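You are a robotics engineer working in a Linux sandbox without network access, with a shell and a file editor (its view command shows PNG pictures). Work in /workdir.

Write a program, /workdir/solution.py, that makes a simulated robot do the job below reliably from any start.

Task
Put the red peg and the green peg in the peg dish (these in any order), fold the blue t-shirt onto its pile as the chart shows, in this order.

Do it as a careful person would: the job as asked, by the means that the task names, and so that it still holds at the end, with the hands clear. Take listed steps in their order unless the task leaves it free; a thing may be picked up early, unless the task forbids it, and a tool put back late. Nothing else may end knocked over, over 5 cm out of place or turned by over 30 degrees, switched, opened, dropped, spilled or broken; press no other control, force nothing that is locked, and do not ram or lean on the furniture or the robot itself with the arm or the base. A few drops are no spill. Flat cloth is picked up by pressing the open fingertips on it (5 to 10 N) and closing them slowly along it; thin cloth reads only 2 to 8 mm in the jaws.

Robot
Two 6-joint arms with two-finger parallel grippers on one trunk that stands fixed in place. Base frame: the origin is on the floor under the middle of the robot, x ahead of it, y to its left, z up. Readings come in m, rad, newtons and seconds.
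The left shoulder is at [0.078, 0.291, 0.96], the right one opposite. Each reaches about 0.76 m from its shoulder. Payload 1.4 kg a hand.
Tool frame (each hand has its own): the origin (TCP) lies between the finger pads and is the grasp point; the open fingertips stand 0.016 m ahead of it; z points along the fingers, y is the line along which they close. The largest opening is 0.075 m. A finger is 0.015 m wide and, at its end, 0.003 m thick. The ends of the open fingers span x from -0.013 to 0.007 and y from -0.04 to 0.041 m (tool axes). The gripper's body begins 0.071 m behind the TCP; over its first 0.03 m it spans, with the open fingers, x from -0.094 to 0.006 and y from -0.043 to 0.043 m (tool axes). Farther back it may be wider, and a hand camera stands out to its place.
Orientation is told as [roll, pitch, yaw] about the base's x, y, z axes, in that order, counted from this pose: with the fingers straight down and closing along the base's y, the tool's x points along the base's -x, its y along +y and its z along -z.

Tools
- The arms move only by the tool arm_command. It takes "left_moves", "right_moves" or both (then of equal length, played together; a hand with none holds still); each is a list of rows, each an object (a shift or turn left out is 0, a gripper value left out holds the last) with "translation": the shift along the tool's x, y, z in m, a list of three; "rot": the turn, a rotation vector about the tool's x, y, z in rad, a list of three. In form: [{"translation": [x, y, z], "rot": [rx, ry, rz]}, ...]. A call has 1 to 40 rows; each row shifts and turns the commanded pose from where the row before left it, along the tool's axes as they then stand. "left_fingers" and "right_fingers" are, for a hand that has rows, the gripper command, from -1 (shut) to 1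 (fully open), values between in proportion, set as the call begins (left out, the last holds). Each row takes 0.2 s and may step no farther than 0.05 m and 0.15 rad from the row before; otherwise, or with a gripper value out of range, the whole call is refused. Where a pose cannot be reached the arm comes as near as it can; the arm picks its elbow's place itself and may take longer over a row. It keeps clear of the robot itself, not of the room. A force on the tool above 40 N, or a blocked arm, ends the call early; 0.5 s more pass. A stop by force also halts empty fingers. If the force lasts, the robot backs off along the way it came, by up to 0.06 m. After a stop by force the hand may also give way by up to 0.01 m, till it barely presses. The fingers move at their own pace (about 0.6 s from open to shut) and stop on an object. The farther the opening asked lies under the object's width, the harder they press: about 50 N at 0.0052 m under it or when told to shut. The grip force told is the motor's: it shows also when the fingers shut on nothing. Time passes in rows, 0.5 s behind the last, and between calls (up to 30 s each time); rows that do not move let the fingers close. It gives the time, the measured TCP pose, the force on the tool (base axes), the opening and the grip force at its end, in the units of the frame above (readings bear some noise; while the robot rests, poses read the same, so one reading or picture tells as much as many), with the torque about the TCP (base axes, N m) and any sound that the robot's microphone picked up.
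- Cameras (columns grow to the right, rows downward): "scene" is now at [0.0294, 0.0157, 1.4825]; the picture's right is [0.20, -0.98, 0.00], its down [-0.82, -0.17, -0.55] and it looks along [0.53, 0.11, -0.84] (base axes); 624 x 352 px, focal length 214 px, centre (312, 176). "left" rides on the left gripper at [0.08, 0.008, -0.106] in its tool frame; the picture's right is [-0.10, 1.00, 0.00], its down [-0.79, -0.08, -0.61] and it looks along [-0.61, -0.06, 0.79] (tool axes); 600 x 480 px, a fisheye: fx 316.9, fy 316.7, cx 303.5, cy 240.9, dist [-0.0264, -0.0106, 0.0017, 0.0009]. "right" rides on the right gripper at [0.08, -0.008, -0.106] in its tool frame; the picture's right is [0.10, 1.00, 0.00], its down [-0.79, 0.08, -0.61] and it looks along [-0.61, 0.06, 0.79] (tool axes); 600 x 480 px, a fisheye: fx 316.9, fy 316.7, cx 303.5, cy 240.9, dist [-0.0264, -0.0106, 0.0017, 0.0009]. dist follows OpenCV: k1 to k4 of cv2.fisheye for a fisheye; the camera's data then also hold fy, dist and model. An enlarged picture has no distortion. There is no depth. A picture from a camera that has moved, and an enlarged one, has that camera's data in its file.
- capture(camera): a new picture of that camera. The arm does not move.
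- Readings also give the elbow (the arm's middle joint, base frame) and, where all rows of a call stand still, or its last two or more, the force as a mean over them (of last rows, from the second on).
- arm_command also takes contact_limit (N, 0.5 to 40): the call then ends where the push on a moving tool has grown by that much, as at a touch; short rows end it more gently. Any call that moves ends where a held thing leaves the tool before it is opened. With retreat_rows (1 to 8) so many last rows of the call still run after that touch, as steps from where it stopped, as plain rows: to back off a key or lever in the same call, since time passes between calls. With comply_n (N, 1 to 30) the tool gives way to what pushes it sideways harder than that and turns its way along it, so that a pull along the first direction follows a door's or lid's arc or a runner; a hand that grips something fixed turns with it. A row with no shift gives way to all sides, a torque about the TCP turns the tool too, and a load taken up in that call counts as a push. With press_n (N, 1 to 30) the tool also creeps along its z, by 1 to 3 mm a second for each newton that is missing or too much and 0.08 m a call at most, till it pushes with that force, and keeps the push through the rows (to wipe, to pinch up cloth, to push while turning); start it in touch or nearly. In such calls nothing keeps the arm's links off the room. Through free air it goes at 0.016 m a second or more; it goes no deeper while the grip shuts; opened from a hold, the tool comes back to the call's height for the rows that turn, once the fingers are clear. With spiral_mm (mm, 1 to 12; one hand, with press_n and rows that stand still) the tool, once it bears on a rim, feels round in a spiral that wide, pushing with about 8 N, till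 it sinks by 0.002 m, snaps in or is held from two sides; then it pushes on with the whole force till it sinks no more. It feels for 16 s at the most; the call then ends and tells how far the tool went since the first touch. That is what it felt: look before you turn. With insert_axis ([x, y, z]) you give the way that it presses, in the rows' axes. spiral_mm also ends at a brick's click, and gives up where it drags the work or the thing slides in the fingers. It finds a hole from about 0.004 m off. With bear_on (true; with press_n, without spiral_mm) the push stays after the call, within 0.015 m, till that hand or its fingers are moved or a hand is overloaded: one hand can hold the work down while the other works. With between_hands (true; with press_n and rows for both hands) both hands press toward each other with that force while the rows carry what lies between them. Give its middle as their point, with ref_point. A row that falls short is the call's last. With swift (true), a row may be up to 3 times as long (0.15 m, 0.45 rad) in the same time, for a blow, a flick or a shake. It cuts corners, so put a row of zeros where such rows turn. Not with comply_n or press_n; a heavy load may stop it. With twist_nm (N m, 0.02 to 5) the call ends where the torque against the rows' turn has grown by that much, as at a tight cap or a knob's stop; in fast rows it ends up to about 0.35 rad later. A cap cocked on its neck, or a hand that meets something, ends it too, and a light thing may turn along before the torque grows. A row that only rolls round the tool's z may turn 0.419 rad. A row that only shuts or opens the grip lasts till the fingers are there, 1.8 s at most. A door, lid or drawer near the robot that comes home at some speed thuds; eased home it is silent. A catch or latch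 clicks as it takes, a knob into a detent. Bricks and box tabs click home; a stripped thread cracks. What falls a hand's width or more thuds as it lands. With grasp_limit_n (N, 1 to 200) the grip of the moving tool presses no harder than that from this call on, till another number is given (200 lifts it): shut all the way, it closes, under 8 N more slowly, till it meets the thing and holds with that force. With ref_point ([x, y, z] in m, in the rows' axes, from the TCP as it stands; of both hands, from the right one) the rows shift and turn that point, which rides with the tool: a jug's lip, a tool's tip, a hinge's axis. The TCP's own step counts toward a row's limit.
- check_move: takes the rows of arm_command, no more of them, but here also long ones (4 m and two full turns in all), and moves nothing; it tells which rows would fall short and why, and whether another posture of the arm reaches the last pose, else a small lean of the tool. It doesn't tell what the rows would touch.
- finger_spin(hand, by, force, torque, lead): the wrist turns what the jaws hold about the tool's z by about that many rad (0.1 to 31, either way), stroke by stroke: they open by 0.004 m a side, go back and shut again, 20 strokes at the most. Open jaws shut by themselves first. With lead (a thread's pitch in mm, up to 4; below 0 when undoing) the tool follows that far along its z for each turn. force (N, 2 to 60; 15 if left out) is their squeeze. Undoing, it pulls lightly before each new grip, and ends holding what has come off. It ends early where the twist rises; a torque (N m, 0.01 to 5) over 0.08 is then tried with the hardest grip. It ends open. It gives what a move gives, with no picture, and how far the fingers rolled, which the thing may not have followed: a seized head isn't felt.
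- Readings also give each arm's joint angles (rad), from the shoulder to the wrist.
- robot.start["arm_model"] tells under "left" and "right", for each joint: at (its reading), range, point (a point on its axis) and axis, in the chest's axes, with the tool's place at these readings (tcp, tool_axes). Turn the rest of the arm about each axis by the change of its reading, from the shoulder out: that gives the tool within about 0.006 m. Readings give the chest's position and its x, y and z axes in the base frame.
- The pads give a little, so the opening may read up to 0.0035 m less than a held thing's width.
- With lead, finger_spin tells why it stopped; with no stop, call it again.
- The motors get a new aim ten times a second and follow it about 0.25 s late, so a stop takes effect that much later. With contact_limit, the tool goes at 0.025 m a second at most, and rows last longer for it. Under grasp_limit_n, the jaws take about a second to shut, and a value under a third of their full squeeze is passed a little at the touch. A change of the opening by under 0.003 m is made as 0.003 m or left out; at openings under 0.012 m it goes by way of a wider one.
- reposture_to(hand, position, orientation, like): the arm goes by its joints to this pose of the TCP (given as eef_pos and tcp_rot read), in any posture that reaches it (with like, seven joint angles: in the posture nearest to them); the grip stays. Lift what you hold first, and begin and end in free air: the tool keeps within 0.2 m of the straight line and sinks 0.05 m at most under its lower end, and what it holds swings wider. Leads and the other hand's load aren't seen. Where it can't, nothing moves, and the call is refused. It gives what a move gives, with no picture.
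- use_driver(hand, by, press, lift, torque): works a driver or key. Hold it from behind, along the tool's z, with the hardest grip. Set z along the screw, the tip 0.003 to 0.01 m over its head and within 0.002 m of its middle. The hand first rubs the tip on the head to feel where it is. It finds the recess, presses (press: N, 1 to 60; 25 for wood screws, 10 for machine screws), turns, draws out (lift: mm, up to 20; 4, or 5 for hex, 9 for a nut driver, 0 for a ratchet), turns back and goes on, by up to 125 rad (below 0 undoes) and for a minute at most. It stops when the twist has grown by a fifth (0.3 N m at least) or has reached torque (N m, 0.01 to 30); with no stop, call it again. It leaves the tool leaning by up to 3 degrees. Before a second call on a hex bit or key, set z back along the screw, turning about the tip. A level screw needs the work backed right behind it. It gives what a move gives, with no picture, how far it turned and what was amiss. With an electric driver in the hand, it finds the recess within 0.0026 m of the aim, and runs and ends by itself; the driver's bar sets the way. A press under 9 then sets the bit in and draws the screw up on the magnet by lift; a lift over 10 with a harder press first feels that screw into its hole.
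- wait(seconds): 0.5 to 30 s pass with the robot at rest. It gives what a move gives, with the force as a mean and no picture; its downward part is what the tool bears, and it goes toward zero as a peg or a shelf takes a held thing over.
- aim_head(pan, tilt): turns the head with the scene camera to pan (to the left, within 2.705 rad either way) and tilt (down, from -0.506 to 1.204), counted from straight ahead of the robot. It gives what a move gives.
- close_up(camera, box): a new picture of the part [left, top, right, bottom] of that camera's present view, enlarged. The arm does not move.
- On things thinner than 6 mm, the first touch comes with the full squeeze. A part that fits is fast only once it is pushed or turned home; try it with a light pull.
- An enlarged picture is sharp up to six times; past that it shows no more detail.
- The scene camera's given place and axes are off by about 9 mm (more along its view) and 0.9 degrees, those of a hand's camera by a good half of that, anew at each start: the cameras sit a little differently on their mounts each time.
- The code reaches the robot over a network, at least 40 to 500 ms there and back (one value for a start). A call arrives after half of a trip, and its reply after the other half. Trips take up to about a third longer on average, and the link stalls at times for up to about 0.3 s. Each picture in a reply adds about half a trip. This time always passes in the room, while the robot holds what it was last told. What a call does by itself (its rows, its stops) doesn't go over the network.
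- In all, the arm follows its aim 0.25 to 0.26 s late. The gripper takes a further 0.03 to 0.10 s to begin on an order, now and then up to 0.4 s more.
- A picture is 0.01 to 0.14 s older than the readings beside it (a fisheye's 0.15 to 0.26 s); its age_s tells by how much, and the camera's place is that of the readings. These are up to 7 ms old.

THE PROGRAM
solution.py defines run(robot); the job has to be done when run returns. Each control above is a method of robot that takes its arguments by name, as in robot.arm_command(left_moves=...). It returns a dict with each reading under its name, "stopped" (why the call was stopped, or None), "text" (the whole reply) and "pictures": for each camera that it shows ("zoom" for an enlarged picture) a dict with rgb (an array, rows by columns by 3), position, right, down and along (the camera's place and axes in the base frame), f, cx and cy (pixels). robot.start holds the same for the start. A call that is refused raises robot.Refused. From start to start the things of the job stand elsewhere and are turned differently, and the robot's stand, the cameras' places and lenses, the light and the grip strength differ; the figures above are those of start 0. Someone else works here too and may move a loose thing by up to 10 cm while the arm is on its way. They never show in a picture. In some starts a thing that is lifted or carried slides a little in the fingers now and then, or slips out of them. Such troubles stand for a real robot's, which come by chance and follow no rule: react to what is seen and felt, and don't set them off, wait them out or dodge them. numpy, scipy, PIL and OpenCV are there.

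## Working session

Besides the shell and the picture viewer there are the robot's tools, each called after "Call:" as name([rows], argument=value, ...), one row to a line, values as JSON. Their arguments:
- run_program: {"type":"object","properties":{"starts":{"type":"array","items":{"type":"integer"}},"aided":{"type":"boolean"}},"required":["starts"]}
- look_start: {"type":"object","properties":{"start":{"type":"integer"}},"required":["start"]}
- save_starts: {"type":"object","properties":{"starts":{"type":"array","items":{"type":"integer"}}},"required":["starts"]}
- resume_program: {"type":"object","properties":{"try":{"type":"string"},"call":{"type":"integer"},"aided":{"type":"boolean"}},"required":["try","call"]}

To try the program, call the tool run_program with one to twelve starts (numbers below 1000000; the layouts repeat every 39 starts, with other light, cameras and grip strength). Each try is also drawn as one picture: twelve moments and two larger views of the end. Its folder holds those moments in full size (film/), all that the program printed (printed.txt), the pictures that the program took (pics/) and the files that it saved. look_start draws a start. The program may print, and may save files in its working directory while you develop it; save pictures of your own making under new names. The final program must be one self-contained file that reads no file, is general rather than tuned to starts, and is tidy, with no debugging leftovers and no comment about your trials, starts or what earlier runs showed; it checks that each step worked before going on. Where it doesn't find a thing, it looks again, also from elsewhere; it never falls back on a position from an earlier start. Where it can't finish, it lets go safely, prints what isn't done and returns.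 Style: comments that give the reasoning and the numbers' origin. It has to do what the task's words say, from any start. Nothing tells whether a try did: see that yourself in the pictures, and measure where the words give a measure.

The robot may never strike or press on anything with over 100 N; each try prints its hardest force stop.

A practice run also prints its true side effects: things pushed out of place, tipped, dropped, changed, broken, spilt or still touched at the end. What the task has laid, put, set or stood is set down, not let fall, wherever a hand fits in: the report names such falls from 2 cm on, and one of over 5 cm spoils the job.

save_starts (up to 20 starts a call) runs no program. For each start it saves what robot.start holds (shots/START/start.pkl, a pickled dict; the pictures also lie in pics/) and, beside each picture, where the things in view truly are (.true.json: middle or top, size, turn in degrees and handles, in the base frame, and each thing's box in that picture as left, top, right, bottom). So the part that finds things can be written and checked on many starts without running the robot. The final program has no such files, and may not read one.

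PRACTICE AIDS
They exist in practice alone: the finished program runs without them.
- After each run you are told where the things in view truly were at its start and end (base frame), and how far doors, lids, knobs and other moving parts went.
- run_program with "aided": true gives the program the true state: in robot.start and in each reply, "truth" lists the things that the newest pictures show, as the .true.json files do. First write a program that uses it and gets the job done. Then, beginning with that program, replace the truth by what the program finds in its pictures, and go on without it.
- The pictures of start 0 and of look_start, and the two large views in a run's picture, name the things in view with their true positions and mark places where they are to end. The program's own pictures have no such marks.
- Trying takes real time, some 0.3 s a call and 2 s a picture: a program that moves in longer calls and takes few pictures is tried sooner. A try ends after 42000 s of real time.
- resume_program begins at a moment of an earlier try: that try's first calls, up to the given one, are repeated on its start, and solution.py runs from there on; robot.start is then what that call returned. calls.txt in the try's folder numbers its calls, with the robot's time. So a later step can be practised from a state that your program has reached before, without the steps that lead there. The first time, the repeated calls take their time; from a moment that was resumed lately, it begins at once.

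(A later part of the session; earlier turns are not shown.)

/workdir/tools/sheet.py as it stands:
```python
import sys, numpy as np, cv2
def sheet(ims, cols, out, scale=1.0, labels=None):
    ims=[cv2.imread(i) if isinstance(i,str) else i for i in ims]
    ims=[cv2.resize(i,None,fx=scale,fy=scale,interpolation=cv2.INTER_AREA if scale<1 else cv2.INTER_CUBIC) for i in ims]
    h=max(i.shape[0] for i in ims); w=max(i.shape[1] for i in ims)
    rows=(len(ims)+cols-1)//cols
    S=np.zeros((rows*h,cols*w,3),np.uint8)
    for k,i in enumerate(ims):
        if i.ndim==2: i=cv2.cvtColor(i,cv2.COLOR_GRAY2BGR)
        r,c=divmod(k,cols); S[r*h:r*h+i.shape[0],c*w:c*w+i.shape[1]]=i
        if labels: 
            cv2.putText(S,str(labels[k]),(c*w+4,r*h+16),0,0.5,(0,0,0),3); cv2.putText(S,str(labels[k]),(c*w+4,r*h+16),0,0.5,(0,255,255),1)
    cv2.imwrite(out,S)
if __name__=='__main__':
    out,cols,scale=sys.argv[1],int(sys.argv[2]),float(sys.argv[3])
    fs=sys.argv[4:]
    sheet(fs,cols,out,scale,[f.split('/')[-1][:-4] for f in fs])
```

```bash
cd /workdir && cat p/a_head.py p/b_kin.py p/c_plan.py
```

```text
"""Put two pegs in their dish, then fold a crumpled t-shirt onto its pile."""
import contextlib
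import itertools

import cv2
import numpy as np
from scipy import ndimage
from scipy.spatial.transform import Rotation

TABLE = 0.74                       # height of the table top, m
UP = np.array([0.0, 0.0, 1.0])
HANDS = ('left', 'right')
LEFT, RIGHT = 0, 1


class Trouble(Exception):
    """A step that could not be done."""


def length(v):
    return np.sqrt(np.einsum('...i,...i', v, v))


def unit(v):
    return v / (length(v)[..., None] + 1e-12)


def heading(angle):
    return np.stack([np.cos(angle), np.sin(angle)], -1)


def bearing(v):
    return np.arctan2(v[..., 1], v[..., 0])


def across(v):
    """The level vector v turned a quarter to the left."""
    return np.stack([-v[..., 1], v[..., 0]], -1)


def wrap(angle, period=2 * np.pi):
    return (angle + period / 2) % period - period / 2


def at_height(xy, z):
    xy = np.asarray(xy)[..., :2]
    return np.concatenate([xy, np.broadcast_to(z, xy.shape[:-1])[..., None]], -1)


# ---------------------------------------------------------------- kinematics
# The lengths and ranges are those of robot.start["arm_model"], in closed form: a waist,
# three parallel pitch joints, a sideways lean and a roll whose axis misses the TCP.
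SIDE = np.array([1.0, -1.0])
WAIST = np.array([[0.06, 0.3, 0.96], [0.06, -0.3, 0.96]])
SHOULDER, UPPER_ARM, FOREARM, WRIST, ELBOW_ZERO = 0.02, 0.264, 0.2523, 0.0739, 0.2401
WRIST_TO_TCP = np.array([0.044, 0.0, 0.1664])
# The ranges less 0.06 rad for corrections; the elbow also stays 0.3 rad short of straight.
JOINT_MIN = np.array([-2.52, -1.47, ELBOW_ZERO + 0.3, -1.47, 0.1, -2.0])
JOINT_MAX = np.array([2.95, 2.0, 2.99, 1.47, 3.04, 2.0])
STIFFNESS = np.array([80.0, 80.0, 80.0, 10.0, 10.0, 10.0])    # N m/rad, torque over lag
DOWN = np.diag([-1.0, 1.0, -1.0])                              # tool axes at roll = pitch = yaw = 0
TIP = 0.016                                                    # fingertips ahead of the TCP
FULL_OPENING = 0.075
# Balls (x, y, z, radius in tool axes) that cover fingers, body, wrist and hand camera.
TOOL_BALLS = np.array(
    [[0, 0, 0, 0.014], [-0.008, 0, -0.025, 0.025], [-0.025, 0, -0.05, 0.035]]
    + [[x, y, -0.085, 0.022] for x in (-0.078, -0.044, -0.01) for y in (-0.028, 0.028)]
    + [[-0.044, 0, -0.125, 0.034], [-0.044, 0, -0.166, 0.038],
       [0.08, 0, -0.106, 0.018], [0.035, 0, -0.12, 0.018]])
FOREARM_BALLS = np.linspace(0, 1, 5)[:, None]
RADII = np.r_[TOOL_BALLS[:, 3], np.full(len(FOREARM_BALLS), 0.04)]


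def forward(hand, q):
    """TCP, tool axes and ball centres for joint angles; hand may be an array of hands."""
    side = SIDE[hand][..., None]
    waist, shoulder, elbow, pitch, lean, roll = np.moveaxis(q, -1, 0)[..., None]
    out = at_height(heading(-(side * waist)[..., 0]), 0.0)

    def link(angle):
        return np.sin(angle) * out + np.cos(angle) * UP

    pitch, lean, roll = shoulder + elbow + pitch, side * (lean - np.pi / 2), -side * roll
    first = WAIST[hand] + SHOULDER * out + UPPER_ARM * link(shoulder)
    forearm = FOREARM * link(shoulder + elbow - ELBOW_ZERO)
    ahead, aside, back = link(pitch), at_height(across(out), 0.0), link(pitch + np.pi / 2)
    z = np.cos(lean) * ahead + np.sin(lean) * aside
    y = np.cos(lean) * aside - np.sin(lean) * ahead
    axes = np.stack([np.cos(roll) * back + np.sin(roll) * y,
                     np.cos(roll) * y - np.sin(roll) * back, z], -1)
    tcp = first + forearm + WRIST * ahead + axes @ WRIST_TO_TCP
    balls = np.concatenate([tcp[..., None, :] + TOOL_BALLS[:, :3] @ np.swapaxes(axes, -1, -2),
                            first[..., None, :] + FOREARM_BALLS * forearm[..., None, :]], -2)
    return tcp, axes, balls


def inverse(hand, tcp, axes):
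    """Joint angles for tool poses; a pose beyond reach gives a straight elbow."""
    side, wrist = SIDE[hand], tcp - axes @ WRIST_TO_TCP - WAIST[hand]
    azimuth, x, z = bearing(wrist), axes[..., 0], axes[..., 2]
    out = at_height(heading(azimuth), 0.0)
    pitch = wrap(np.arctan2(np.sum(z * out, -1), z[..., 2]) - 2.0) + 2.0
    lean = np.arcsin(np.clip(np.sum(z * np.cross(UP, out), -1), -1, 1))
    back = np.cos(pitch)[..., None] * out - np.sin(pitch)[..., None] * UP
    roll = np.arctan2(np.sum(x * np.cross(z, back), -1), np.sum(x * back, -1))
    far = length(wrist[..., :2]) - SHOULDER - WRIST * np.sin(pitch)
    high = wrist[..., 2] - WRIST * np.cos(pitch)
    bend = np.arccos(np.clip((far ** 2 + high ** 2 - UPPER_ARM ** 2 - FOREARM ** 2)
                             / (2 * UPPER_ARM * FOREARM), -1, 1))
    shoulder = np.arctan2(far, high) - np.arctan2(FOREARM * np.sin(bend),
                                                  UPPER_ARM + FOREARM * np.cos(bend))
    elbow = bend + ELBOW_ZERO
    return np.stack([-side * azimuth, shoulder, elbow, pitch - shoulder - elbow,
                     np.pi / 2 + side * lean, -side * roll], -1)


def tool_axes(yaw, tilt):
    """Fingers down, closing across the direction yaw, their tips tilted toward it."""
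    yaw, tilt = np.broadcast_arrays(yaw, tilt)
    toward = at_height(heading(yaw), 0.0)
    y = np.cross(UP, toward)
    z = np.sin(tilt)[..., None] * toward - np.cos(tilt)[..., None] * UP
    return np.stack([np.cross(y, z), y, z], -1)


def pressing(hand, q, force):
    """The joint command that makes the soft arm at q push straight down with that force."""
    probes = forward(hand, q + 1e-4 * np.vstack([np.zeros(6), np.eye(6)]))[0][:, 2]
    return q - force * (probes[1:] - probes[0]) / 1e-4 / STIFFNESS


# ---------------------------------------------------------------- maps and motion planning
CELL = 0.002                                     # side of a map cell, m
MAP_ORIGIN, MAP_SHAPE = np.array([-0.1, -0.9]), (550, 900)     # rows along x, columns along y
MAP_POINTS = MAP_ORIGIN + CELL * np.stack(np.indices(MAP_SHAPE), -1)
# The trunk's shoulder plate, with the 0.017 m that the robot itself keeps from it.
PLATE = np.array([[-0.3, -0.427, 0.853], [0.174, 0.427, 0.912]])
MARGIN = 0.012                                   # covers the arms' lag and reading errors
# The robot keeps its arms apart as if the balls were this much larger, the wrist's most of all.
WIDE_RADII = RADII + np.r_[np.full(10, 0.008), 0.035, 0.008, 0.008, np.full(len(FOREARM_BALLS), 0.02)]
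BOTH = np.array([LEFT, RIGHT])


def sample(field, xy):
    cells = np.moveaxis((np.asarray(xy)[..., :2] - MAP_ORIGIN) / CELL, -1, 0)
    flat = ndimage.map_coordinates(field, cells.reshape(2, -1), float, order=1, mode='nearest')
    return flat.reshape(cells.shape[1:])


def distance_to(mask):
    """Distance of each map cell from a region, below zero inside it."""
    outside, inside = (cv2.distanceTransform(m.astype(np.uint8), cv2.DIST_L2, 5)
                       for m in (mask == 0, mask != 0))
    return np.clip((outside - inside) * CELL, -1, 1)


def box_distance(excess):
    return length(np.maximum(excess, 0)) + np.minimum(excess.max(-1), 0)


class Room:
    """What the arms keep clear of: table, trunk, and named blocks that stand on the table."""

    def __init__(self):
        self.blocks = {}

    def put(self, name, mask, top):
        self.blocks[name] = (distance_to(mask), top)

    def clearance(self, balls):
        """Free space round each ball; the two finger balls may touch the table."""
        free = box_distance(np.abs(balls - PLATE.mean(0)) - np.ptp(PLATE, axis=0) / 2)
        free[..., 2:] = np.minimum(free[..., 2:], balls[..., 2:, 2] - TABLE)
        for field, top in self.blocks.values():
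            excess = np.stack([sample(field, balls), balls[..., 2] - top], -1)
            free = np.minimum(free, box_distance(excess))
        return free - RADII


def arm_gaps(a, b):
    """Free space between each ball of one arm and each of the other."""
    square = (np.sum(a * a, -1)[..., :, None] + np.sum(b * b, -1)[..., None, :]
              - 2 * a @ np.swapaxes(b, -1, -2))
    return np.sqrt(np.maximum(square, 0)) - WIDE_RADII[:, None] - WIDE_RADII


def refine(room, path, fixed, points, axes, pull, twist):
    """Bend a joint path (steps, hands, joints) toward wanted TCPs and axes (Gauss-Newton).

    pull and twist weigh the points and axes; what is marked fixed stays. The weights put
    joint ranges and clearance first, then the points, the axes and smoothness. Returns the
    path and its worst fault in metres: a point missed, or a ball far inside the margin.
    """
    steps = len(path)
    loose = np.repeat(~fixed.ravel(), 6)
    change = np.diff(np.eye(steps), axis=0)
    smooth = np.kron(0.03 ** 2 * change.T @ change, np.diag([1, 1, 1, 0.4, 0.4, 0.3] * 2))
    probes = 1e-4 * np.vstack([np.zeros(12), np.eye(12)]).reshape(13, 1, 2, 6)

    def errors(q):
        tcp, now, balls = forward(BOTH, q)
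        gaps = arm_gaps(balls[..., 0, :, :], balls[..., 1, :, :])
        free = np.minimum(room.clearance(balls), np.stack([gaps.min(-1), gaps.min(-2)], -2))
        turn = (now - axes) * twist[..., None, None]
        return np.concatenate([pull[..., None] * (tcp - points), 2 * np.minimum(free - MARGIN, 0),
                               turn[..., 1], turn[..., 2],
                               2 * (q - np.clip(q, JOINT_MIN, JOINT_MAX))], -1)

    def cost(q):
        return np.sum(errors(q) ** 2) + q.ravel() @ smooth @ q.ravel()

    worst, damping = cost(path), 1e-3
    for _ in range(30):
        error = errors(path + probes).reshape(13, steps, -1)
        slope = np.moveaxis(error[1:] - error[0], 0, 1) / 1e-4
        normal = smooth.copy()
        for k, block in enumerate(slope @ np.swapaxes(slope, 1, 2)):
            normal[12 * k:12 * k + 12, 12 * k:12 * k + 12] += block
        descent = -(slope @ error[0][..., None]).ravel() - smooth @ path.ravel()
        normal, before = normal[np.ix_(loose, loose)], worst
        for _ in range(7):
            trial = path.copy()
            trial.reshape(-1)[loose] += np.linalg.solve(normal + damping * np.eye(len(normal)),
                                                        descent[loose])
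            if (value := cost(trial)) < worst:
                path, worst, damping = trial, value, damping / 4
                break
            damping = damping * 6 + 1e-5
        if before - worst < 0.003 * before:
            break
    path = np.where(fixed[..., None], path, np.clip(path, JOINT_MIN - 0.02, JOINT_MAX + 0.02))
    error = errors(path)
    fault = np.maximum(length(error[..., :3]) * (pull >= 1),
                       -error[..., 3:3 + len(RADII)].min(-1) / 2)
    return path, np.max(fault * ~fixed)


def plan_transit(room, start, goals, height=TABLE + 0.13):
    """A path to joint goals {hand: q} that climbs steeply and crosses above the heap."""
    end = np.array([goals.get(hand, start[hand]) for hand in BOTH])
    share = 0.5 - 0.5 * np.cos(np.linspace(0, np.pi, 14))
    path = start + share[:, None, None] * (end - start)
    points, axes, _ = forward(BOTH, path)
    ramps = [points[k, :, 2] + 3 * length((points - points[k])[..., :2]) for k in (0, -1)]
    points[..., 2] = np.maximum(points[..., 2], np.minimum(height, np.minimum(*ramps)))
    fixed = np.tile([hand not in goals for hand in BOTH], (len(path), 1))
    fixed[[0, -1]] = True
    weights = np.ones(fixed.shape)
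    return refine(room, path, fixed, points, axes, 0.2 * weights, 0.01 * weights)


def plan_carry(room, start, tracks, turns=None, twist=0.012):
    """A path on which TCPs follow {hand: points} and keep their axes, or take on {hand: axes}."""
    steps = 1 + len(next(iter(tracks.values())))
    path = np.tile(start, (steps, 1, 1))
    points, axes, _ = forward(BOTH, path)
    fixed = np.ones((steps, 2), bool)
    for hand, track in tracks.items():
        points[1:, hand], fixed[1:, hand] = track, False
    for hand, end in (turns or {}).items():
        if end.ndim == 2:
            turn = Rotation.from_matrix(end @ axes[0, hand].T).as_rotvec()
            end = Rotation.from_rotvec(np.linspace(0 * turn, turn, steps)[1:]).as_matrix() @ axes[0, hand]
        axes[1:, hand] = end
    weights = np.ones(fixed.shape)
    return refine(room, path, fixed, points, axes, weights, twist * weights)


def grips(room, hand, point, closing, slack, max_tilt, spin=0.0, lean=0.0):
    """Poses with both fingertips level at a point, best first: their costs and joints.

    closing is the wanted direction of the jaws' travel, and slack how far it may be off;
    spin is how far the last joint will have to turn afterwards, and lean lowers the
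    finger that is on the side toward which closing points.
    """
    off, flip, tilt = (a.ravel() for a in np.meshgrid(
        np.linspace(-1, 1, 15), (-0.5 * np.pi, 0.5 * np.pi), np.linspace(-1, 1, 13) * max_tilt))
    axes = tool_axes(closing + off * slack + flip, tilt)
    axes = Rotation.from_rotvec(lean * at_height(across(heading(closing)), 0.0)).as_matrix() @ axes
    tcp = point - TIP * axes[..., 2] + 0.007 * np.abs(np.sin(tilt))[:, None] * UP
    q = inverse(hand, np.stack([tcp, tcp + 0.04 * UP]), axes)
    spare = np.minimum(q - JOINT_MIN, JOINT_MAX - q).min((0, 2))
    free = room.clearance(forward(hand, q[0])[2]).min(-1)
    roll = np.maximum(np.abs(q[0, :, 5]), np.abs(q[0, :, 5] + spin))
    cost = (0.5 * off ** 2 + 4 * tilt ** 2 + 0.05 * roll ** 2 + 3 * np.maximum(roll - JOINT_MAX[5], 0)
            + 2 * np.maximum(0.15 - spare, 0) + 30 * np.maximum(2 * MARGIN - free, 0))
    order = [k for k in np.argsort(cost) if spare[k] > 0 and free[k] > MARGIN / 2]
    return cost[order], q[0, order]


def best_pair(left, right):
    """The cheapest two grips, one of each hand, that keep the arms apart: cost and joints."""
    if not (len(left[0]) and len(right[0])):
        return np.inf, None
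    (cost_l, q_l), (cost_r, q_r) = ([a[::len(a) // 50 + 1] for a in g] for g in (left, right))
    gap = arm_gaps(forward(LEFT, q_l)[2][:, None], forward(RIGHT, q_r)[2]).min((-1, -2))
    cost = np.where(gap > 0, cost_l[:, None] + cost_r + 20 * np.maximum(0.03 - gap, 0), np.inf)
    i, j = np.unravel_index(np.argmin(cost), cost.shape)
    return cost[i, j], {LEFT: q_l[i], RIGHT: q_r[j]}
```

```bash
cd /workdir && cat p/d_see.py p/e_arms.py
```

```text
# ---------------------------------------------------------------- seeing
class View:
    """One picture: its geometry, and the colour classes of its pixels."""

    def __init__(self, picture):
        self.rgb = np.asarray(picture['rgb'])
        self.position = np.array(picture['position'], float)
        self.axes = np.array([picture[k] for k in ('right', 'down', 'along')], float)
        self.focal = np.array([picture['f'], picture.get('fy', picture['f'])])
        self.centre = np.array([picture['cx'], picture['cy']])
        self.fisheye = picture['dist'] if picture.get('model') == 'fisheye' else None
        # Logarithms of colour ratios do not change with shade; the 6 calms dark pixels.
        red, green, blue = np.moveaxis(
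            np.log(cv2.GaussianBlur(self.rgb.astype(np.float32), (0, 0), 0.7) + 6), -1, 0)
        r, b = red - green, blue - green
        self.warmth, self.light = r - b, np.maximum(np.maximum(red, green), blue)
        self.vivid = np.abs(r)
        # Wood reads r = 0 to 0.2 and b = -0.1 to -0.4; each limit is about half way to a thing.
        lit = self.light > np.log(30)
        self.red = lit & (r + 0.5 * b > 0.25) & (r > 0.35)
        self.green = lit & (r < -0.12) & (b < -0.2) & (r + b < -0.5)
        self.yellow = lit & (b < -0.9) & (np.abs(r - 0.1) < 0.3)
        self.blue = lit & (b - r > 0.42) & (b > 0.08)
        # The printed sun is paler than the dish, but has blue all round it.
        within_blue = ndimage.binary_fill_holes(ndimage.binary_dilation(self.blue, iterations=2))
        self.sun = within_blue & (b < -0.55) & (np.abs(r - 0.1) < 0.3)

    def _radius(self, angle):
        if self.fisheye is None:
            return np.tan(np.minimum(angle, 1.5))
        return angle * np.polyval(np.r_[self.fisheye[::-1], 1], angle ** 2)

    def pixels(self, points):
        local = (points - self.position) @ self.axes.T
        off_axis = length(local[..., :2]) + 1e-9
        scale = self._radius(np.arctan2(off_axis, local[..., 2])) / off_axis
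        return self.centre + self.focal * local[..., :2] * scale[..., None]

    def rays(self, pixels):
        offset = (np.asarray(pixels, float) - self.centre) / self.focal
        table = np.linspace(0, 1.4, 400)
        angle = np.interp(length(offset), self._radius(table), table)
        return at_height(unit(offset) * np.sin(angle)[..., None], np.cos(angle)) @ self.axes

    def cast(self, pixels, z):
        """Where the pixels' rays meet the level z."""
        rays = self.rays(pixels)
        return (self.position + rays * (z - self.position[2]) / np.minimum(rays[..., 2:], -0.02))[..., :2]

    def on_level(self, z, *images, points=MAP_POINTS):
        """Pixel images laid out as maps, as if all they show lay at the level z."""
        where = np.clip(self.pixels(at_height(points, z)), -9, 9999).astype(np.float32)
        maps = [cv2.remap(image.astype(np.float32), where, None, cv2.INTER_LINEAR) for image in images]
        return [m > 0.5 if image.dtype == bool else m for m, image in zip(maps, images)]


def disc(radius):
    return cv2.getStructuringElement(cv2.MORPH_ELLIPSE, (2 * round(radius / CELL) + 1,) * 2)


def grown(mask, by):
    """A map region grown by some metres, or shrunk if they are below zero."""
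    return (cv2.dilate if by > 0 else cv2.erode)(mask.astype(np.uint8), disc(abs(by))) > 0


def area(mask):
    return np.count_nonzero(mask) * CELL ** 2


def parts(mask, least):
    """The connected parts of a map region that cover at least some square metres, largest first."""
    _, labels, facts, _ = cv2.connectedComponentsWithStats(mask.astype(np.uint8))
    sizes = facts[1:, cv2.CC_STAT_AREA] * CELL ** 2
    return [labels == k + 1 for k in np.argsort(-sizes) if sizes[k] >= least]


def outline(mask):
    """The outer border of a region's largest part, anticlockwise, in metres."""
    borders = cv2.findContours(mask.astype(np.uint8), cv2.RETR_EXTERNAL, cv2.CHAIN_APPROX_NONE)[0]
    return MAP_ORIGIN + CELL * max(borders, key=cv2.contourArea)[:, 0, ::-1]


def polygon(corners):
    cells = np.round(16 * (np.asarray(corners) - MAP_ORIGIN) / CELL).astype(np.int32)
    return cv2.fillPoly(np.zeros(MAP_SHAPE, np.uint8), [cells[:, ::-1]], 1, shift=4) > 0


def hull(mask):
    return polygon(cv2.convexHull(MAP_POINTS[mask].astype(np.float32))[:, 0])


def rectangle(mask):
    """Middle, size (short, long) and direction of the long side of the least box round a region."""
    middle, size, degrees = cv2.minAreaRect(MAP_POINTS[mask].astype(np.float32))
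    return np.array(middle), np.sort(size), np.radians(degrees + 90 * (size[0] < size[1]))


def box_of(mask, up):
    """Middle, direction, width and length of a boxy region that lies within 0.35 rad of a direction.

    The outermost 2 % at each side do not count, so that a small tip does not move the box.
    """
    ups = heading(bearing(up) + np.linspace(-0.35, 0.35, 71))
    axes = np.stack([across(ups), ups], 1)
    low, high = np.percentile(axes @ MAP_POINTS[mask].T, [2, 98], axis=-1)
    best = np.argmin(ndimage.uniform_filter1d(np.prod(high - low, -1), 7))
    return (low + high)[best] / 2 @ axes[best], ups[best], *(high - low)[best] / 0.96


def straight_side(mask, outward):
    """A point on the longest straight piece of a region's border that faces about outward,
    that piece's own normal, and its length."""
    border = outline(mask)
    normals = -across(unit(np.roll(border, -5, 0) - np.roll(border, 5, 0)))
    border = border[(normals @ outward > 0.85) & ((border - MAP_POINTS[mask].mean(0)) @ outward > 0)]
    if len(border) < 10:
        return MAP_POINTS[mask].mean(0), outward, 0.0
    reach = heading(bearing(outward) + np.linspace(-0.3, 0.3, 41)) @ border.T
    on_line = (np.abs(reach[:, ::3, None] - reach[:, None]) < 0.004).reshape(-1, len(border))
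    points = border[on_line[np.argmax(on_line.sum(1))]]
    normal = np.linalg.eigh(np.cov(points.T))[1][:, 0]
    normal *= np.sign(normal @ outward)
    return points.mean(0) + CELL / 2 * normal, normal, len(points) * CELL


def cloth_map(view, z=TABLE):
    """Map of the blue cloth, with its print: all that is less warm than wood between blue."""
    blue, warmth, light = view.on_level(z, view.blue, view.warmth, view.light)
    blue = grown(grown(blue, -0.002), 0.002)
    closed = grown(grown(blue, 0.016), -0.016)
    ring = grown(closed, 0.03) & ~closed & (light > np.log(90))
    if not ring.any():
        return blue
    pale = (warmth < np.median(warmth[ring]) - 0.2) & (light > np.log(90))
    return ndimage.binary_fill_holes(blue | closed & pale)


def find_front(view, things):
    """Map of how far each cell lies behind the table's front edge.

    The edge is the longest straight step from dim to bright that has all things behind it.
    If none shows, the table reaches under the trunk.
    """
    light = cv2.GaussianBlur(view.on_level(TABLE, view.light)[0], (0, 0), 2)
    seen = ~grown((light < np.log(85)) | things, 0.014) & (length(MAP_POINTS - [0.3, 0]) < 0.65)
    slope = np.stack(np.gradient(light), -1)
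    seen &= length(slope) > 0.008
    points, slope, held = MAP_POINTS[seen], unit(slope[seen]), MAP_POINTS[things][::20]
    best = (0.3 * 0.004 / CELL ** 2, heading(0.0), 0.1)      # an edge shows for 0.3 m at least
    for inward in heading(np.radians(np.arange(-70, 70, 0.5))):
        along = slope @ inward
        votes, steps = np.histogram(points @ inward, 200, (-0.2, 0.6),
                                    weights=np.sign(along) * (np.abs(along) > 0.95))
        votes = np.convolve(votes, [0.25, 0.5, 0.25], 'same') * (steps[1:] < np.min(held @ inward) + 0.02)
        if votes.max() > best[0]:
            best = (votes.max(), inward, steps[np.argmax(votes) + 1])
    return MAP_POINTS @ best[1] - best[2]


def find_chart(view, things, depth):
    """Map of the chart, which stands on the table and is less warm in colour than the wood."""
    warmth, light = (cv2.medianBlur(m, 5) for m in view.on_level(TABLE, view.warmth, view.light))
    ring = grown(things, 0.05) & ~grown(things, 0.025) & (depth > 0.02) & (light > np.log(90))
    pale = ((warmth < np.median(warmth[ring]) - 0.12) & (light > np.median(light[ring]) - 0.3)
            & (np.abs(depth - 0.47) < 0.27) & ~grown(things, 0.01) & (length(MAP_POINTS) < 1.0))
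    writing = np.abs(cv2.Laplacian(light, cv2.CV_32F))
    found = parts(grown(grown(pale, 0.008), -0.028), 0.004)
    if not found:
        return np.zeros(MAP_SHAPE, bool)
    return hull(grown(max(found, key=lambda part: writing[part].sum()), 0.022))


def find_cloths(view):
    """Maps of the broad blue things within reach, from left to right."""
    blue = cloth_map(view) & (length(MAP_POINTS - [0.1, 0]) < 0.85)
    cores = parts(grown(blue, -0.024), 0.0005)
    found = [grown(core, 0.04) & blue for core in cores if length(MAP_POINTS[core].mean(0)) < 0.85]
    return sorted(found, key=lambda part: -MAP_POINTS[part][:, 1].mean())


def find_dish(view):
    """Map of the yellow dish at the height of its rim, or None."""
    yellow = grown(grown(view.on_level(TABLE + 0.025, view.yellow)[0], 0.006), -0.006)
    found = parts(yellow & (length(MAP_POINTS) < 1.0), 0.006)
    return hull(found[0]) if found else None


# ---------------------------------------------------------------- the robot
# Each joint trails its command by LAG_BIAS +- LAG_FRICTION (rad), by the way it last turned.
LAG_BIAS = np.array([0.0, 0.003, -0.005, 0.004, -0.001, 0.0])
LAG_FRICTION = np.array([0.004, 0.012, 0.011, 0.008, 0.006, 0.006])
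PARK = np.array([inverse(hand, np.array([0.16, 0.47 * SIDE[hand], 1.04]),
                         tool_axes(1.05 * SIDE[hand], 0.2)) for hand in BOTH])


class Body:
    """Arms and cameras: plays joint paths as rows, and takes pictures."""

    def __init__(self, robot):
        self.robot, self.reading, self.room = robot, robot.start, Room()
        self.aim = self.joints()              # what the arms were last told
        self.mounts = ([], [])                # measured errors of the hand cameras' places
        self.offsets = ([np.zeros(2)], [np.zeros(2)])   # where a hand found things, less where the head did
        self.pinched = [DOWN, DOWN]           # tool axes in which the held cloth lies untwisted
        for hand in BOTH:
            self._correct_mount(hand, View(robot.start['pictures'][HANDS[hand]]))

    def pose(self, hand):
        turn = Rotation.from_euler('xyz', self.reading[HANDS[hand] + '_tcp_rot'])
        return np.array(self.reading[HANDS[hand] + '_eef_pos']), turn.as_matrix() @ DOWN

    def joints(self):
        return np.array([inverse(hand, *self.pose(hand)) for hand in BOTH])

    def tip(self, hand):
        tcp, axes = self.pose(hand)
        return tcp + TIP * axes[:, 2]

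    def opening(self, hand):
        return self.reading[HANDS[hand] + '_gripper_width']

    def force(self, hand):
        return np.array(self.reading[HANDS[hand] + '_contact_force'])

    def _send(self, path, hands, opening, **options):
        call = {}
        for hand in hands:
            tcp, axes, _ = forward(hand, np.vstack([self.aim[hand], path[:, hand]]))
            back = np.swapaxes(axes[:-1], 1, 2)
            shifts = (back @ np.diff(tcp, axis=0)[..., None])[..., 0]
            turns = Rotation.from_matrix(back @ axes[1:]).as_rotvec()
            call[HANDS[hand] + '_moves'] = [{'translation': shift, 'rot': turn} for shift, turn
                                            in zip(shifts.tolist(), turns.tolist())]
            if opening is not None:
                call[HANDS[hand] + '_fingers'] = float(2 * opening / FULL_OPENING - 1)
        self.reading = self.robot.arm_command(**call, **options)
        # After a stop the robot counts on from where the arms are.
        done = not self.reading['stopped']
        self.aim[hands] = (path[-1] if done else self.joints())[hands]
        for hand in [hand for hand in hands if f'{HANDS[hand]} hand out of reach' in self.reading['text']]:
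            self._settle(hand)
            done = False
        return done

    def _settle(self, hand):
        """Make the present pose the commanded one, which is unknown after rows that fell short."""
        self.aim[hand], name = self.joints()[hand], HANDS[hand]
        with contextlib.suppress(self.robot.Refused):
            self.reading = self.robot.reposture_to(hand=name, position=self.reading[name + '_eef_pos'],
                                                   orientation=self.reading[name + '_tcp_rot'])

    def play(self, path, hands, speed=0.24, opening=None, **options):
        """Follow a joint path from where the arms are, at one speed or one for each of its legs.

        False if a stop ended it.
        """
        hands, path = list(hands), np.array(path)
        path[1:] += LAG_BIAS + LAG_FRICTION * np.tanh(np.diff(path, axis=0) / 0.008)
        path[0] = self.aim
        knots = np.arange(len(path))
        fine = np.linspace(0, knots[-1], 8 * knots[-1] + 1)

        def along(where):
            return np.apply_along_axis(lambda q: np.interp(where, knots, q), 0, path)

        tcp, axes, _ = forward(np.array(hands), along(fine)[:, hands])
        # A row lasts 0.2 s, and may shift 0.05 m and turn 0.15 rad, or three times that if swift.
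        swift = np.max(speed) > 0.245
        shift = length(np.diff(tcp, axis=0)) / (0.2 * np.repeat(speed * np.ones(knots[-1]), 8)[:, None])
        turn = length(np.diff(axes, axis=0).reshape(len(fine) - 1, -1, 9)) / np.sqrt(2)
        rows = np.r_[0, np.cumsum(np.maximum(shift, turn / (0.3 if swift else 0.14)).max(1) + 1e-6)]
        path = along(np.interp(np.linspace(0, rows[-1], int(rows[-1]) + 2)[1:], rows, fine))
        if swift:
            options['swift'] = True
        return all(self._send(path[k:k + 40], hands, opening, **options)
                   for k in range(0, len(path), 40))

    def fingers(self, hands, opening, **options):
        """Open or shut the jaws. Rows that creep by a hair take less time than one that stands still."""
        self._send(self.aim + 0.0004 * np.array([1, -1, 0])[:, None, None], list(hands), opening, **options)

    def lead(self, tracks, twist=0.1, turns=None, **options):
        """Lead the TCPs through {hand: points}; twist tells how firmly they keep their axes."""
        path, fault = plan_carry(self.room, self.joints(), tracks, turns, twist)
        note('lead fault', fault)  #dev
        return self.play(path, tracks, **options)

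    def press(self, targets, force, opening=None):
        """Bring the TCPs down to {hand: point} and push on what is there with about that force.

        The soft arm is commanded past the point; where the surface proves to be lower than
        reckoned, the force falls short and the push is renewed from where the hand has got to.
        """
        tracks = {hand: point + np.outer([0.025, 0.012, 0], UP) for hand, point in targets.items()}
        path, fault = plan_carry(self.room, self.joints(), tracks, twist=0.1)
        note('press fault', fault)  #dev
        hands, speed = list(targets), [0.2, 0.1, 0.04, 0.05]        # a faster touch is a knock
        for _ in range(3):
            pushed = [pressing(hand, path[-1, hand], force) for hand in BOTH]
            self.play([*path, pushed], hands, speed, opening)
            hands = [hand for hand in hands if not 0.75 * force < self.force(hand)[2] < force + 6]
            if not hands:
                break
            path, speed = self.joints()[None], 0.05

    def transit(self, goals, speed=0.45, **options):
        """Go to joint goals {hand: q} through free air."""
        path, fault = plan_transit(self.room, self.joints(), goals)
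        note('transit fault', fault)  #dev
        if fault > 2 * MARGIN:
            raise Trouble('no free way for the arms')
        return self.play(path, goals, speed, **options)

    def park(self, hands=BOTH, **options):
        """Take the hands out of the scene camera's view."""
        away = {hand: PARK[hand] for hand in hands if np.abs(self.aim[hand] - PARK[hand]).max() > 0.1}
        if away:
            self.transit(away, **options)

    def scene(self, region=None):
        """A picture from the head, enlarged to some points on the table if they are given."""
        if region is None:
            self.wide = View(self.robot.capture(camera='scene')['pictures']['scene'])
            return self.wide
        pixels, size = self.wide.pixels(at_height(region, TABLE)), self.wide.rgb.shape[1::-1]
        box = np.clip([pixels.min(0), pixels.max(0)], 0, size).astype(int)
        return View(self.robot.close_up(camera='scene', box=box.ravel().tolist())['pictures']['zoom'])

    def hand_view(self, hand):
        """A picture from a hand, in which places compare well with that hand's readings."""
        picture = self.robot.capture(camera=HANDS[hand])['pictures'][HANDS[hand]]
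        return self._correct_mount(hand, View(picture))

    def _correct_mount(self, hand, view):
        """Shift the camera so that it sees the two fingertips where they are."""
        tcp, axes = self.pose(hand)
        dark = (view.light < np.log(75)) & ~view.blue
        labels = cv2.connectedComponents(cv2.medianBlur(dark.astype(np.uint8), 5))[1]
        column, row = view.pixels(tcp - 0.08 * axes[:, 2]).astype(int)
        gripper = dark & (labels == np.bincount(labels[row - 30:row, column - 40:column + 40].ravel(),
                                                dark[row - 30:row, column - 40:column + 40].ravel()).argmax())
        view.hidden = cv2.dilate((gripper | (view.light < np.log(16))).astype(np.uint8), np.ones((9, 9))) > 0
        half = self.opening(hand) / 2 + 0.0015
        tips = tcp + np.array([[0.005, -half, TIP], [0.005, half, TIP]]) @ axes.T
        expected, seen = view.pixels(tips), []
        for column, row in expected.astype(int):
            rows, columns = np.nonzero(gripper[row - 45:row + 40, column - 35:column + 35])
            if len(rows) and 0 < rows.min() and np.count_nonzero(rows < rows.min() + 8) < 90:
                seen.append([column - 35 + columns[rows < rows.min() + 3].mean(), row - 45 + rows.min()])
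        if half > 0.018 and len(seen) == 2 and length(np.diff(seen - expected, axis=0)[0]) < 16:
            rays = view.rays(seen)
            off_ray = np.eye(3) - rays[:, :, None] * rays[:, None, :]
            self.mounts[hand].append(axes.T @ np.linalg.solve(
                off_ray.sum(0) + 0.02 * np.eye(3), np.einsum('kij,kj', off_ray, tips - view.position)))
            note('mount', hand, self.mounts[hand][-1] * 1000)  #dev
        if self.mounts[hand]:
            view.position += axes @ np.median(self.mounts[hand], 0)
        return view


def shifted(hand, q, by):
    """The joints for the pose of q moved by a vector."""
    tcp, axes, _ = forward(hand, q)
    return inverse(hand, tcp + by, axes)
```

```bash
cd /workdir && cat p/f_pegs.py tools/dev.py build.sh emu.sh rep.sh; ls runs | tr '\n' ' '
```

```text
# ---------------------------------------------------------------- the table and the pegs
PEG_HEIGHT, DISH_FLOOR, DISH_RIM, PILE_TOP = 0.016, TABLE + 0.004, TABLE + 0.03, TABLE + 0.042


class Table:
    """Where things are, as the head camera last saw them with the arms parked."""

    def __init__(self, body):
        self.body = body
        body.park()
        body.robot.aim_head(pan=0.0, tilt=1.0)
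        self.depth = self.chart = self.pile = None
        self.survey()

    def survey(self):
        self.body.park()
        view = self.view = self.body.scene()
        cloths, self.dish = find_cloths(view), find_dish(view)
        if not cloths or self.dish is None:
            raise Trouble('the shirt or the dish is not in sight')
        room, things = self.body.room, np.any(cloths + [self.dish], 0)
        if self.depth is None:
            self.depth = find_front(view, things)
            self.chart = find_chart(view, things, self.depth)
            room.put('chart', self.chart, TABLE + 0.27)
        self.shirt = cloths[0]
        self.pile = hull(cloths[-1]) if len(cloths) > 1 else np.zeros(MAP_SHAPE, bool)
        room.put('pile', self.pile, PILE_TOP)
        room.put('dish', self.dish & ~grown(self.dish, -0.006), DISH_RIM)

    def free_ground(self):
        """Map of the distance to the nearest thing or edge."""
        return np.minimum(distance_to(self.shirt | self.pile | self.dish | self.chart), self.depth)


def find_peg(view, colour, allowed):
    """Middle and direction of the peg of that colour within a map region, or None."""
    mask, vivid, light = view.on_level(TABLE + PEG_HEIGHT / 2, getattr(view, colour), view.vivid, view.light)
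    found = parts(grown(grown(mask & allowed, 0.006), -0.006), 0.0003)
    for part in sorted(found, key=lambda part: -np.percentile(vivid[part], 90)):
        middle, size, _ = rectangle(part)
        on_table = np.percentile(light[grown(part, 0.03) & ~part], 75) > np.log(120)
        if size[0] < 0.045 and size[1] < 0.11 and on_table:
            return middle, bearing(np.linalg.eigh(np.cov(MAP_POINTS[part].T))[1][:, 1])
    return None


def peg_route(room, peg, goals, max_tilt):
    """The best hand, and its grips on a peg and at one of some goals (point, direction, slack).

    Both grips have nearly the same tilt, so that the peg comes down level.
    """
    best = (np.inf, None)
    for hand in BOTH:
        cost, q = grips(room, hand, at_height(peg[0], TABLE), peg[1] + np.pi / 2, 0.25, max_tilt)
        for point, direction, slack in goals if len(q) else []:
            cost_to, q_to = grips(room, hand, point, direction + np.pi / 2, slack, max_tilt)
            tilt, tilt_to = (forward(hand, a)[1][:, 2, 0] for a in (q, q_to))
            total = cost[:, None] + cost_to + np.where(np.abs(tilt[:, None] - tilt_to) < 0.14, 0, np.inf)
            if total.size and total.min() < best[0]:
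                i, j = np.unravel_index(np.argmin(total), total.shape)
                best = (total.min(), (hand, q[i], q_to[j]))
    return best[1]


def peg_goals(table, colour):
    """Places for a peg in the dish, and free spots on the way there for a change of hands."""
    middle, _, turn = rectangle(table.dish)
    other = find_peg(table.view, 'green' if colour == 'red' else 'red', grown(table.dish, -0.01))
    # The pegs lie side by side, 0.022 m to either side of the dish's middle.
    ways = turn + np.pi / 2 * np.arange(4)
    if other is not None:
        ways = [min(other[1] + np.pi * np.arange(2),
                    key=lambda way: across(heading(way)) @ (other[0] - middle))]
    free = MAP_POINTS[(table.free_ground() > 0.06) & (MAP_POINTS[..., 0] > 0.24)][::41]
    spots = free[np.argsort(length(free - [0.3, 0.05]))[:40:4]]
    return ([(at_height(middle + 0.022 * across(heading(way)), DISH_FLOOR), way, 0.5) for way in ways],
            [(at_height(spot, TABLE), 0.0, np.pi / 2) for spot in spots])


def carry_peg(body, table, colour, peg):
    """One try to bring a peg into the dish, or else to where the other hand reaches it."""
    in_dish, on_the_way = peg_goals(table, colour)
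    # Look from close by, since the peg may have been moved and the head camera is 0.02 m off.
    for _ in range(3):
        for max_tilt, direct in itertools.product((0.5, 0.75), (True, False)):
            goals = in_dish if direct else [g for g in on_the_way if length(g[0][:2] - peg[0]) > 0.15]
            if route := peg_route(body.room, peg, goals, max_tilt):
                break
        else:
            raise Trouble(f'the {colour} peg is out of reach')
        hand, grip, goal = route
        body.park([1 - hand])
        body.transit({hand: shifted(hand, grip, 0.06 * UP)}, opening=FULL_OPENING)
        planned, peg = peg, find_peg(body.hand_view(hand), colour, length(MAP_POINTS - peg[0]) < 0.15)
        note('peg', colour, planned, 'hand', hand, 'dish', bool(direct), 'seen', peg)  #dev
        if peg is None:
            return
        if length(peg[0] - planned[0]) < 0.025 and abs(wrap(peg[1] - planned[1], np.pi)) < 0.2:
            break
    low = forward(hand, grip)[0] + at_height(peg[0] - planned[0], 0.0)
    body.press({hand: low}, 5.0, opening=0.042)
    body.fingers([hand], 0.0, grasp_limit_n=25)
    held = 0.008 < body.opening(hand) < 0.024
    if not (body.lead({hand: [low + 0.06 * UP]}, opening=None if held else 0.042) and held
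            and body.transit({hand: shifted(hand, goal, 0.06 * UP)}, speed=0.24)):
        return
    low = forward(hand, goal)[0]
    if direct:
        dish = find_dish(body.hand_view(hand))
        note('dish', rectangle(table.dish)[0], dish is not None and rectangle(dish))  #dev
        if dish is not None and rectangle(dish)[1][0] > 0.1:
            low[:2] += rectangle(dish)[0] - rectangle(table.dish)[0]
            body.room.put('dish', dish & ~grown(dish, -0.006), DISH_RIM)
    body.press({hand: low}, 4.0)
    body.fingers([hand], 0.032, grasp_limit_n=200)
    body.lead({hand: [low + 0.06 * UP]})


def put_pegs(body, table):
    for _ in range(10):
        reach = (table.depth > 0) & (length(MAP_POINTS) < 0.9) & ~table.chart & ~table.pile
        pegs = {colour: find_peg(table.view, colour, reach) for colour in ('red', 'green')}
        loose = [colour for colour, peg in pegs.items()
                 if peg is None or sample(distance_to(table.dish), peg[0]) > -0.008]
        if not loose:
            return
        found = [colour for colour in loose if pegs[colour]]
        if not found:
            raise Trouble(f'the {loose[0]} peg is not in sight')
        carry_peg(body, table, found[0], pegs[found[0]])
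        table.survey()
    raise Trouble('the pegs are not in the dish')


# ---- development only
import time as _time, builtins as _b, pickle as _pk, traceback as _tb
np.set_printoptions(precision=3, suppress=True, linewidth=220)
_log = open('log.txt', 'w')
_T0 = _time.time(); CAP = 55; import os as _os, re as _re; START = int(_re.findall(r'\d+', _os.getcwd())[-1])
def note(*a): _b.print('   #', *[round(float(x), 4) if isinstance(x, (float, np.floating)) else x for x in a], file=_log, flush=True)
def dump(name, img): cv2.imwrite(name + '.png', img)
class Spy:
    def __init__(s, r): s.r = r; s.start = r.start; s.Refused = r.Refused; s.n = 0; s.body = None; s.truth = r.start.get('truth'); s.cpu = _time.process_time()
    def __getattr__(s, name):
        def call(**kw):
            if _time.time() - _T0 > CAP * 60: raise TimeoutError('dev cap')
            t = _time.time(); cpu = _time.process_time() - s.cpu; r = getattr(s.r, name)(**kw); s.n += 1; s.truth = r.get('truth', s.truth)
            hs = [h for h in HANDS if h + '_moves' in kw and h + '_eef_pos' in r]
            msg = f"{s.n:3d} t={r.get('t')} cpu {cpu:.1f} real {_time.time() - t:.0f} {name} " + ' '.join(f'{k}={len(v) if "moves" in k else round(v, 2) if isinstance(v, float) else v}' for k, v in kw.items())
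            for h in hs: msg += f"\n      {h[0]} p={np.array(r[h + '_eef_pos'])} F={r[h + '_contact_force']} w={r[h + '_gripper_width']}"
            for l in r['text'].split('\n'):
                if l and not l.startswith(('t:', 'chest', 'head', 'left_', 'right_', 'left joints allow', 'right joints allow')) and name not in ('capture', 'close_up'): msg += '\n      !! ' + l[:600]
            _b.print(msg, file=_log, flush=True); s.cpu = _time.process_time(); return r
        return call
def true(body, name='blue t-shirt'):
    return next((t for t in body.robot.truth or [] if t['name'] == name and 'centre' in t), None)
_send0 = Body._send
def _send1(s, path, hands, opening, **o):
    ok = _send0(s, path, hands, opening, **o)
    note('lag mm', *[((s.pose(h)[0] - forward(h, s.aim[h])[0]) * 1000).round(0) for h in hands], 'mrad', *[((s.aim[h] - s.joints()[h]) * 1000).round(0) for h in hands]); return ok
Body._send = _send1
def run(robot):
    try: main(Spy(robot))
    except Exception: note(_tb.format_exc())
def look(body, tag):
    p = np.array([body.tip(h) for h in BOTH if np.abs(body.aim[h] - PARK[h]).max() > 0.2]); m = p.mean(0)
    c = body.wide.pixels(m - UP * max(m[2] - TABLE - 0.04, 0) / 2 + [0.04, 0, 0]); r = np.array([110, 62]) * (1.4 if m[2] > 1.05 else 1.0)
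    body.robot.close_up(camera='scene', box=np.clip([c - r, c + r], 0, [624, 352]).astype(int).ravel().tolist()); tell(body, tag)
def tell(body, tag):
    t = true(body); note('TRUE', tag, t and {k: t.get(k) for k in ('own_corners', 'neck', 'lies_open', 'top_z')}, 'tips', body.tip(0), body.tip(1))
_fs = find_shirt
def find_shirt(body, table, *a):
    r = _fs(body, table, *a); tell(body, 'seen'); return r
PEEK = False
def peek(body, hands):
    if PEEK:
        for h in hands: body.robot.capture(camera=HANDS[h])
def resumed(robot):
    robot.start = dict(robot.start); robot.start['pictures'] = {h: robot.capture(camera=h)['pictures'][h] for h in HANDS}
    return Body(robot)
#!/bin/bash
# development build: parts + dev aids + experiment
cd /workdir; cat p/[a-y]_*.py tools/dev.py ${1:-e.py} > solution.py
#!/bin/bash
# two at a time
cd /workdir; export OMP_NUM_THREADS=1 OPENBLAS_NUM_THREADS=1; cp solution.py /tmp/sol_$$.py; export SOL=/tmp/sol_$$.py
printf '%s\n' "$@" | xargs -P2 -n1 python sim/emu.py 2>&1
#!/bin/bash
# rep.sh dir... : sheet of zooms + key notes
cd /workdir; F=""; for d in "$@"; do [ -d $d/pics ] && F="$F $(ls $d/pics/*zoom.png)" || F="$F $(ls $d/*zoom.png)"; echo "== $d"; grep -h "spread:\|SLIP\|# box\|# stage\|DONE\|corners apart\|print share\|# hung" $d/log.txt | grep -v "note(" | sed 's/   # //' | tr '\n' '|' | cut -c1-${W:-1500}; echo; done
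python tools/sheet.py view/a.png ${C:-6} ${S:-0.45} $F
003_start6 004_start6 005_start0 005_start12 005_start16 005_start17 005_start21 005_start22 005_start23 005_start29 005_start3 005_start33 005_start36 005_start8 006_start2 006_start25 006_start4 006_start5 006_start6 006_start8 007_start2 007_start25 007_start32 007_start38 007_start4 007_start5 008_start1 008_start10 008_start14 008_start15 008_start7 008_start9 009_start1 009_start10 009_start14 009_start15 009_start7 009_start9 010_start11 010_start13 010_start18 010_start19 010_start2 010_start20 010_start24 010_start25 010_start26 010_start4 010_start5 010_start6 011_start20 011_start22 011_start27 011_start28 011_start30 011_start31 011_start32 011_start34 011_start35 011_start37 011_start38 011_start8 012_start13 012_start15 012_start19 012_start2 012_start20 012_start5 013_start2 014_start5 015_start19 016_start19 017_start19 018_start19 019_start19 020_start19 020_start20 020_start21 
```

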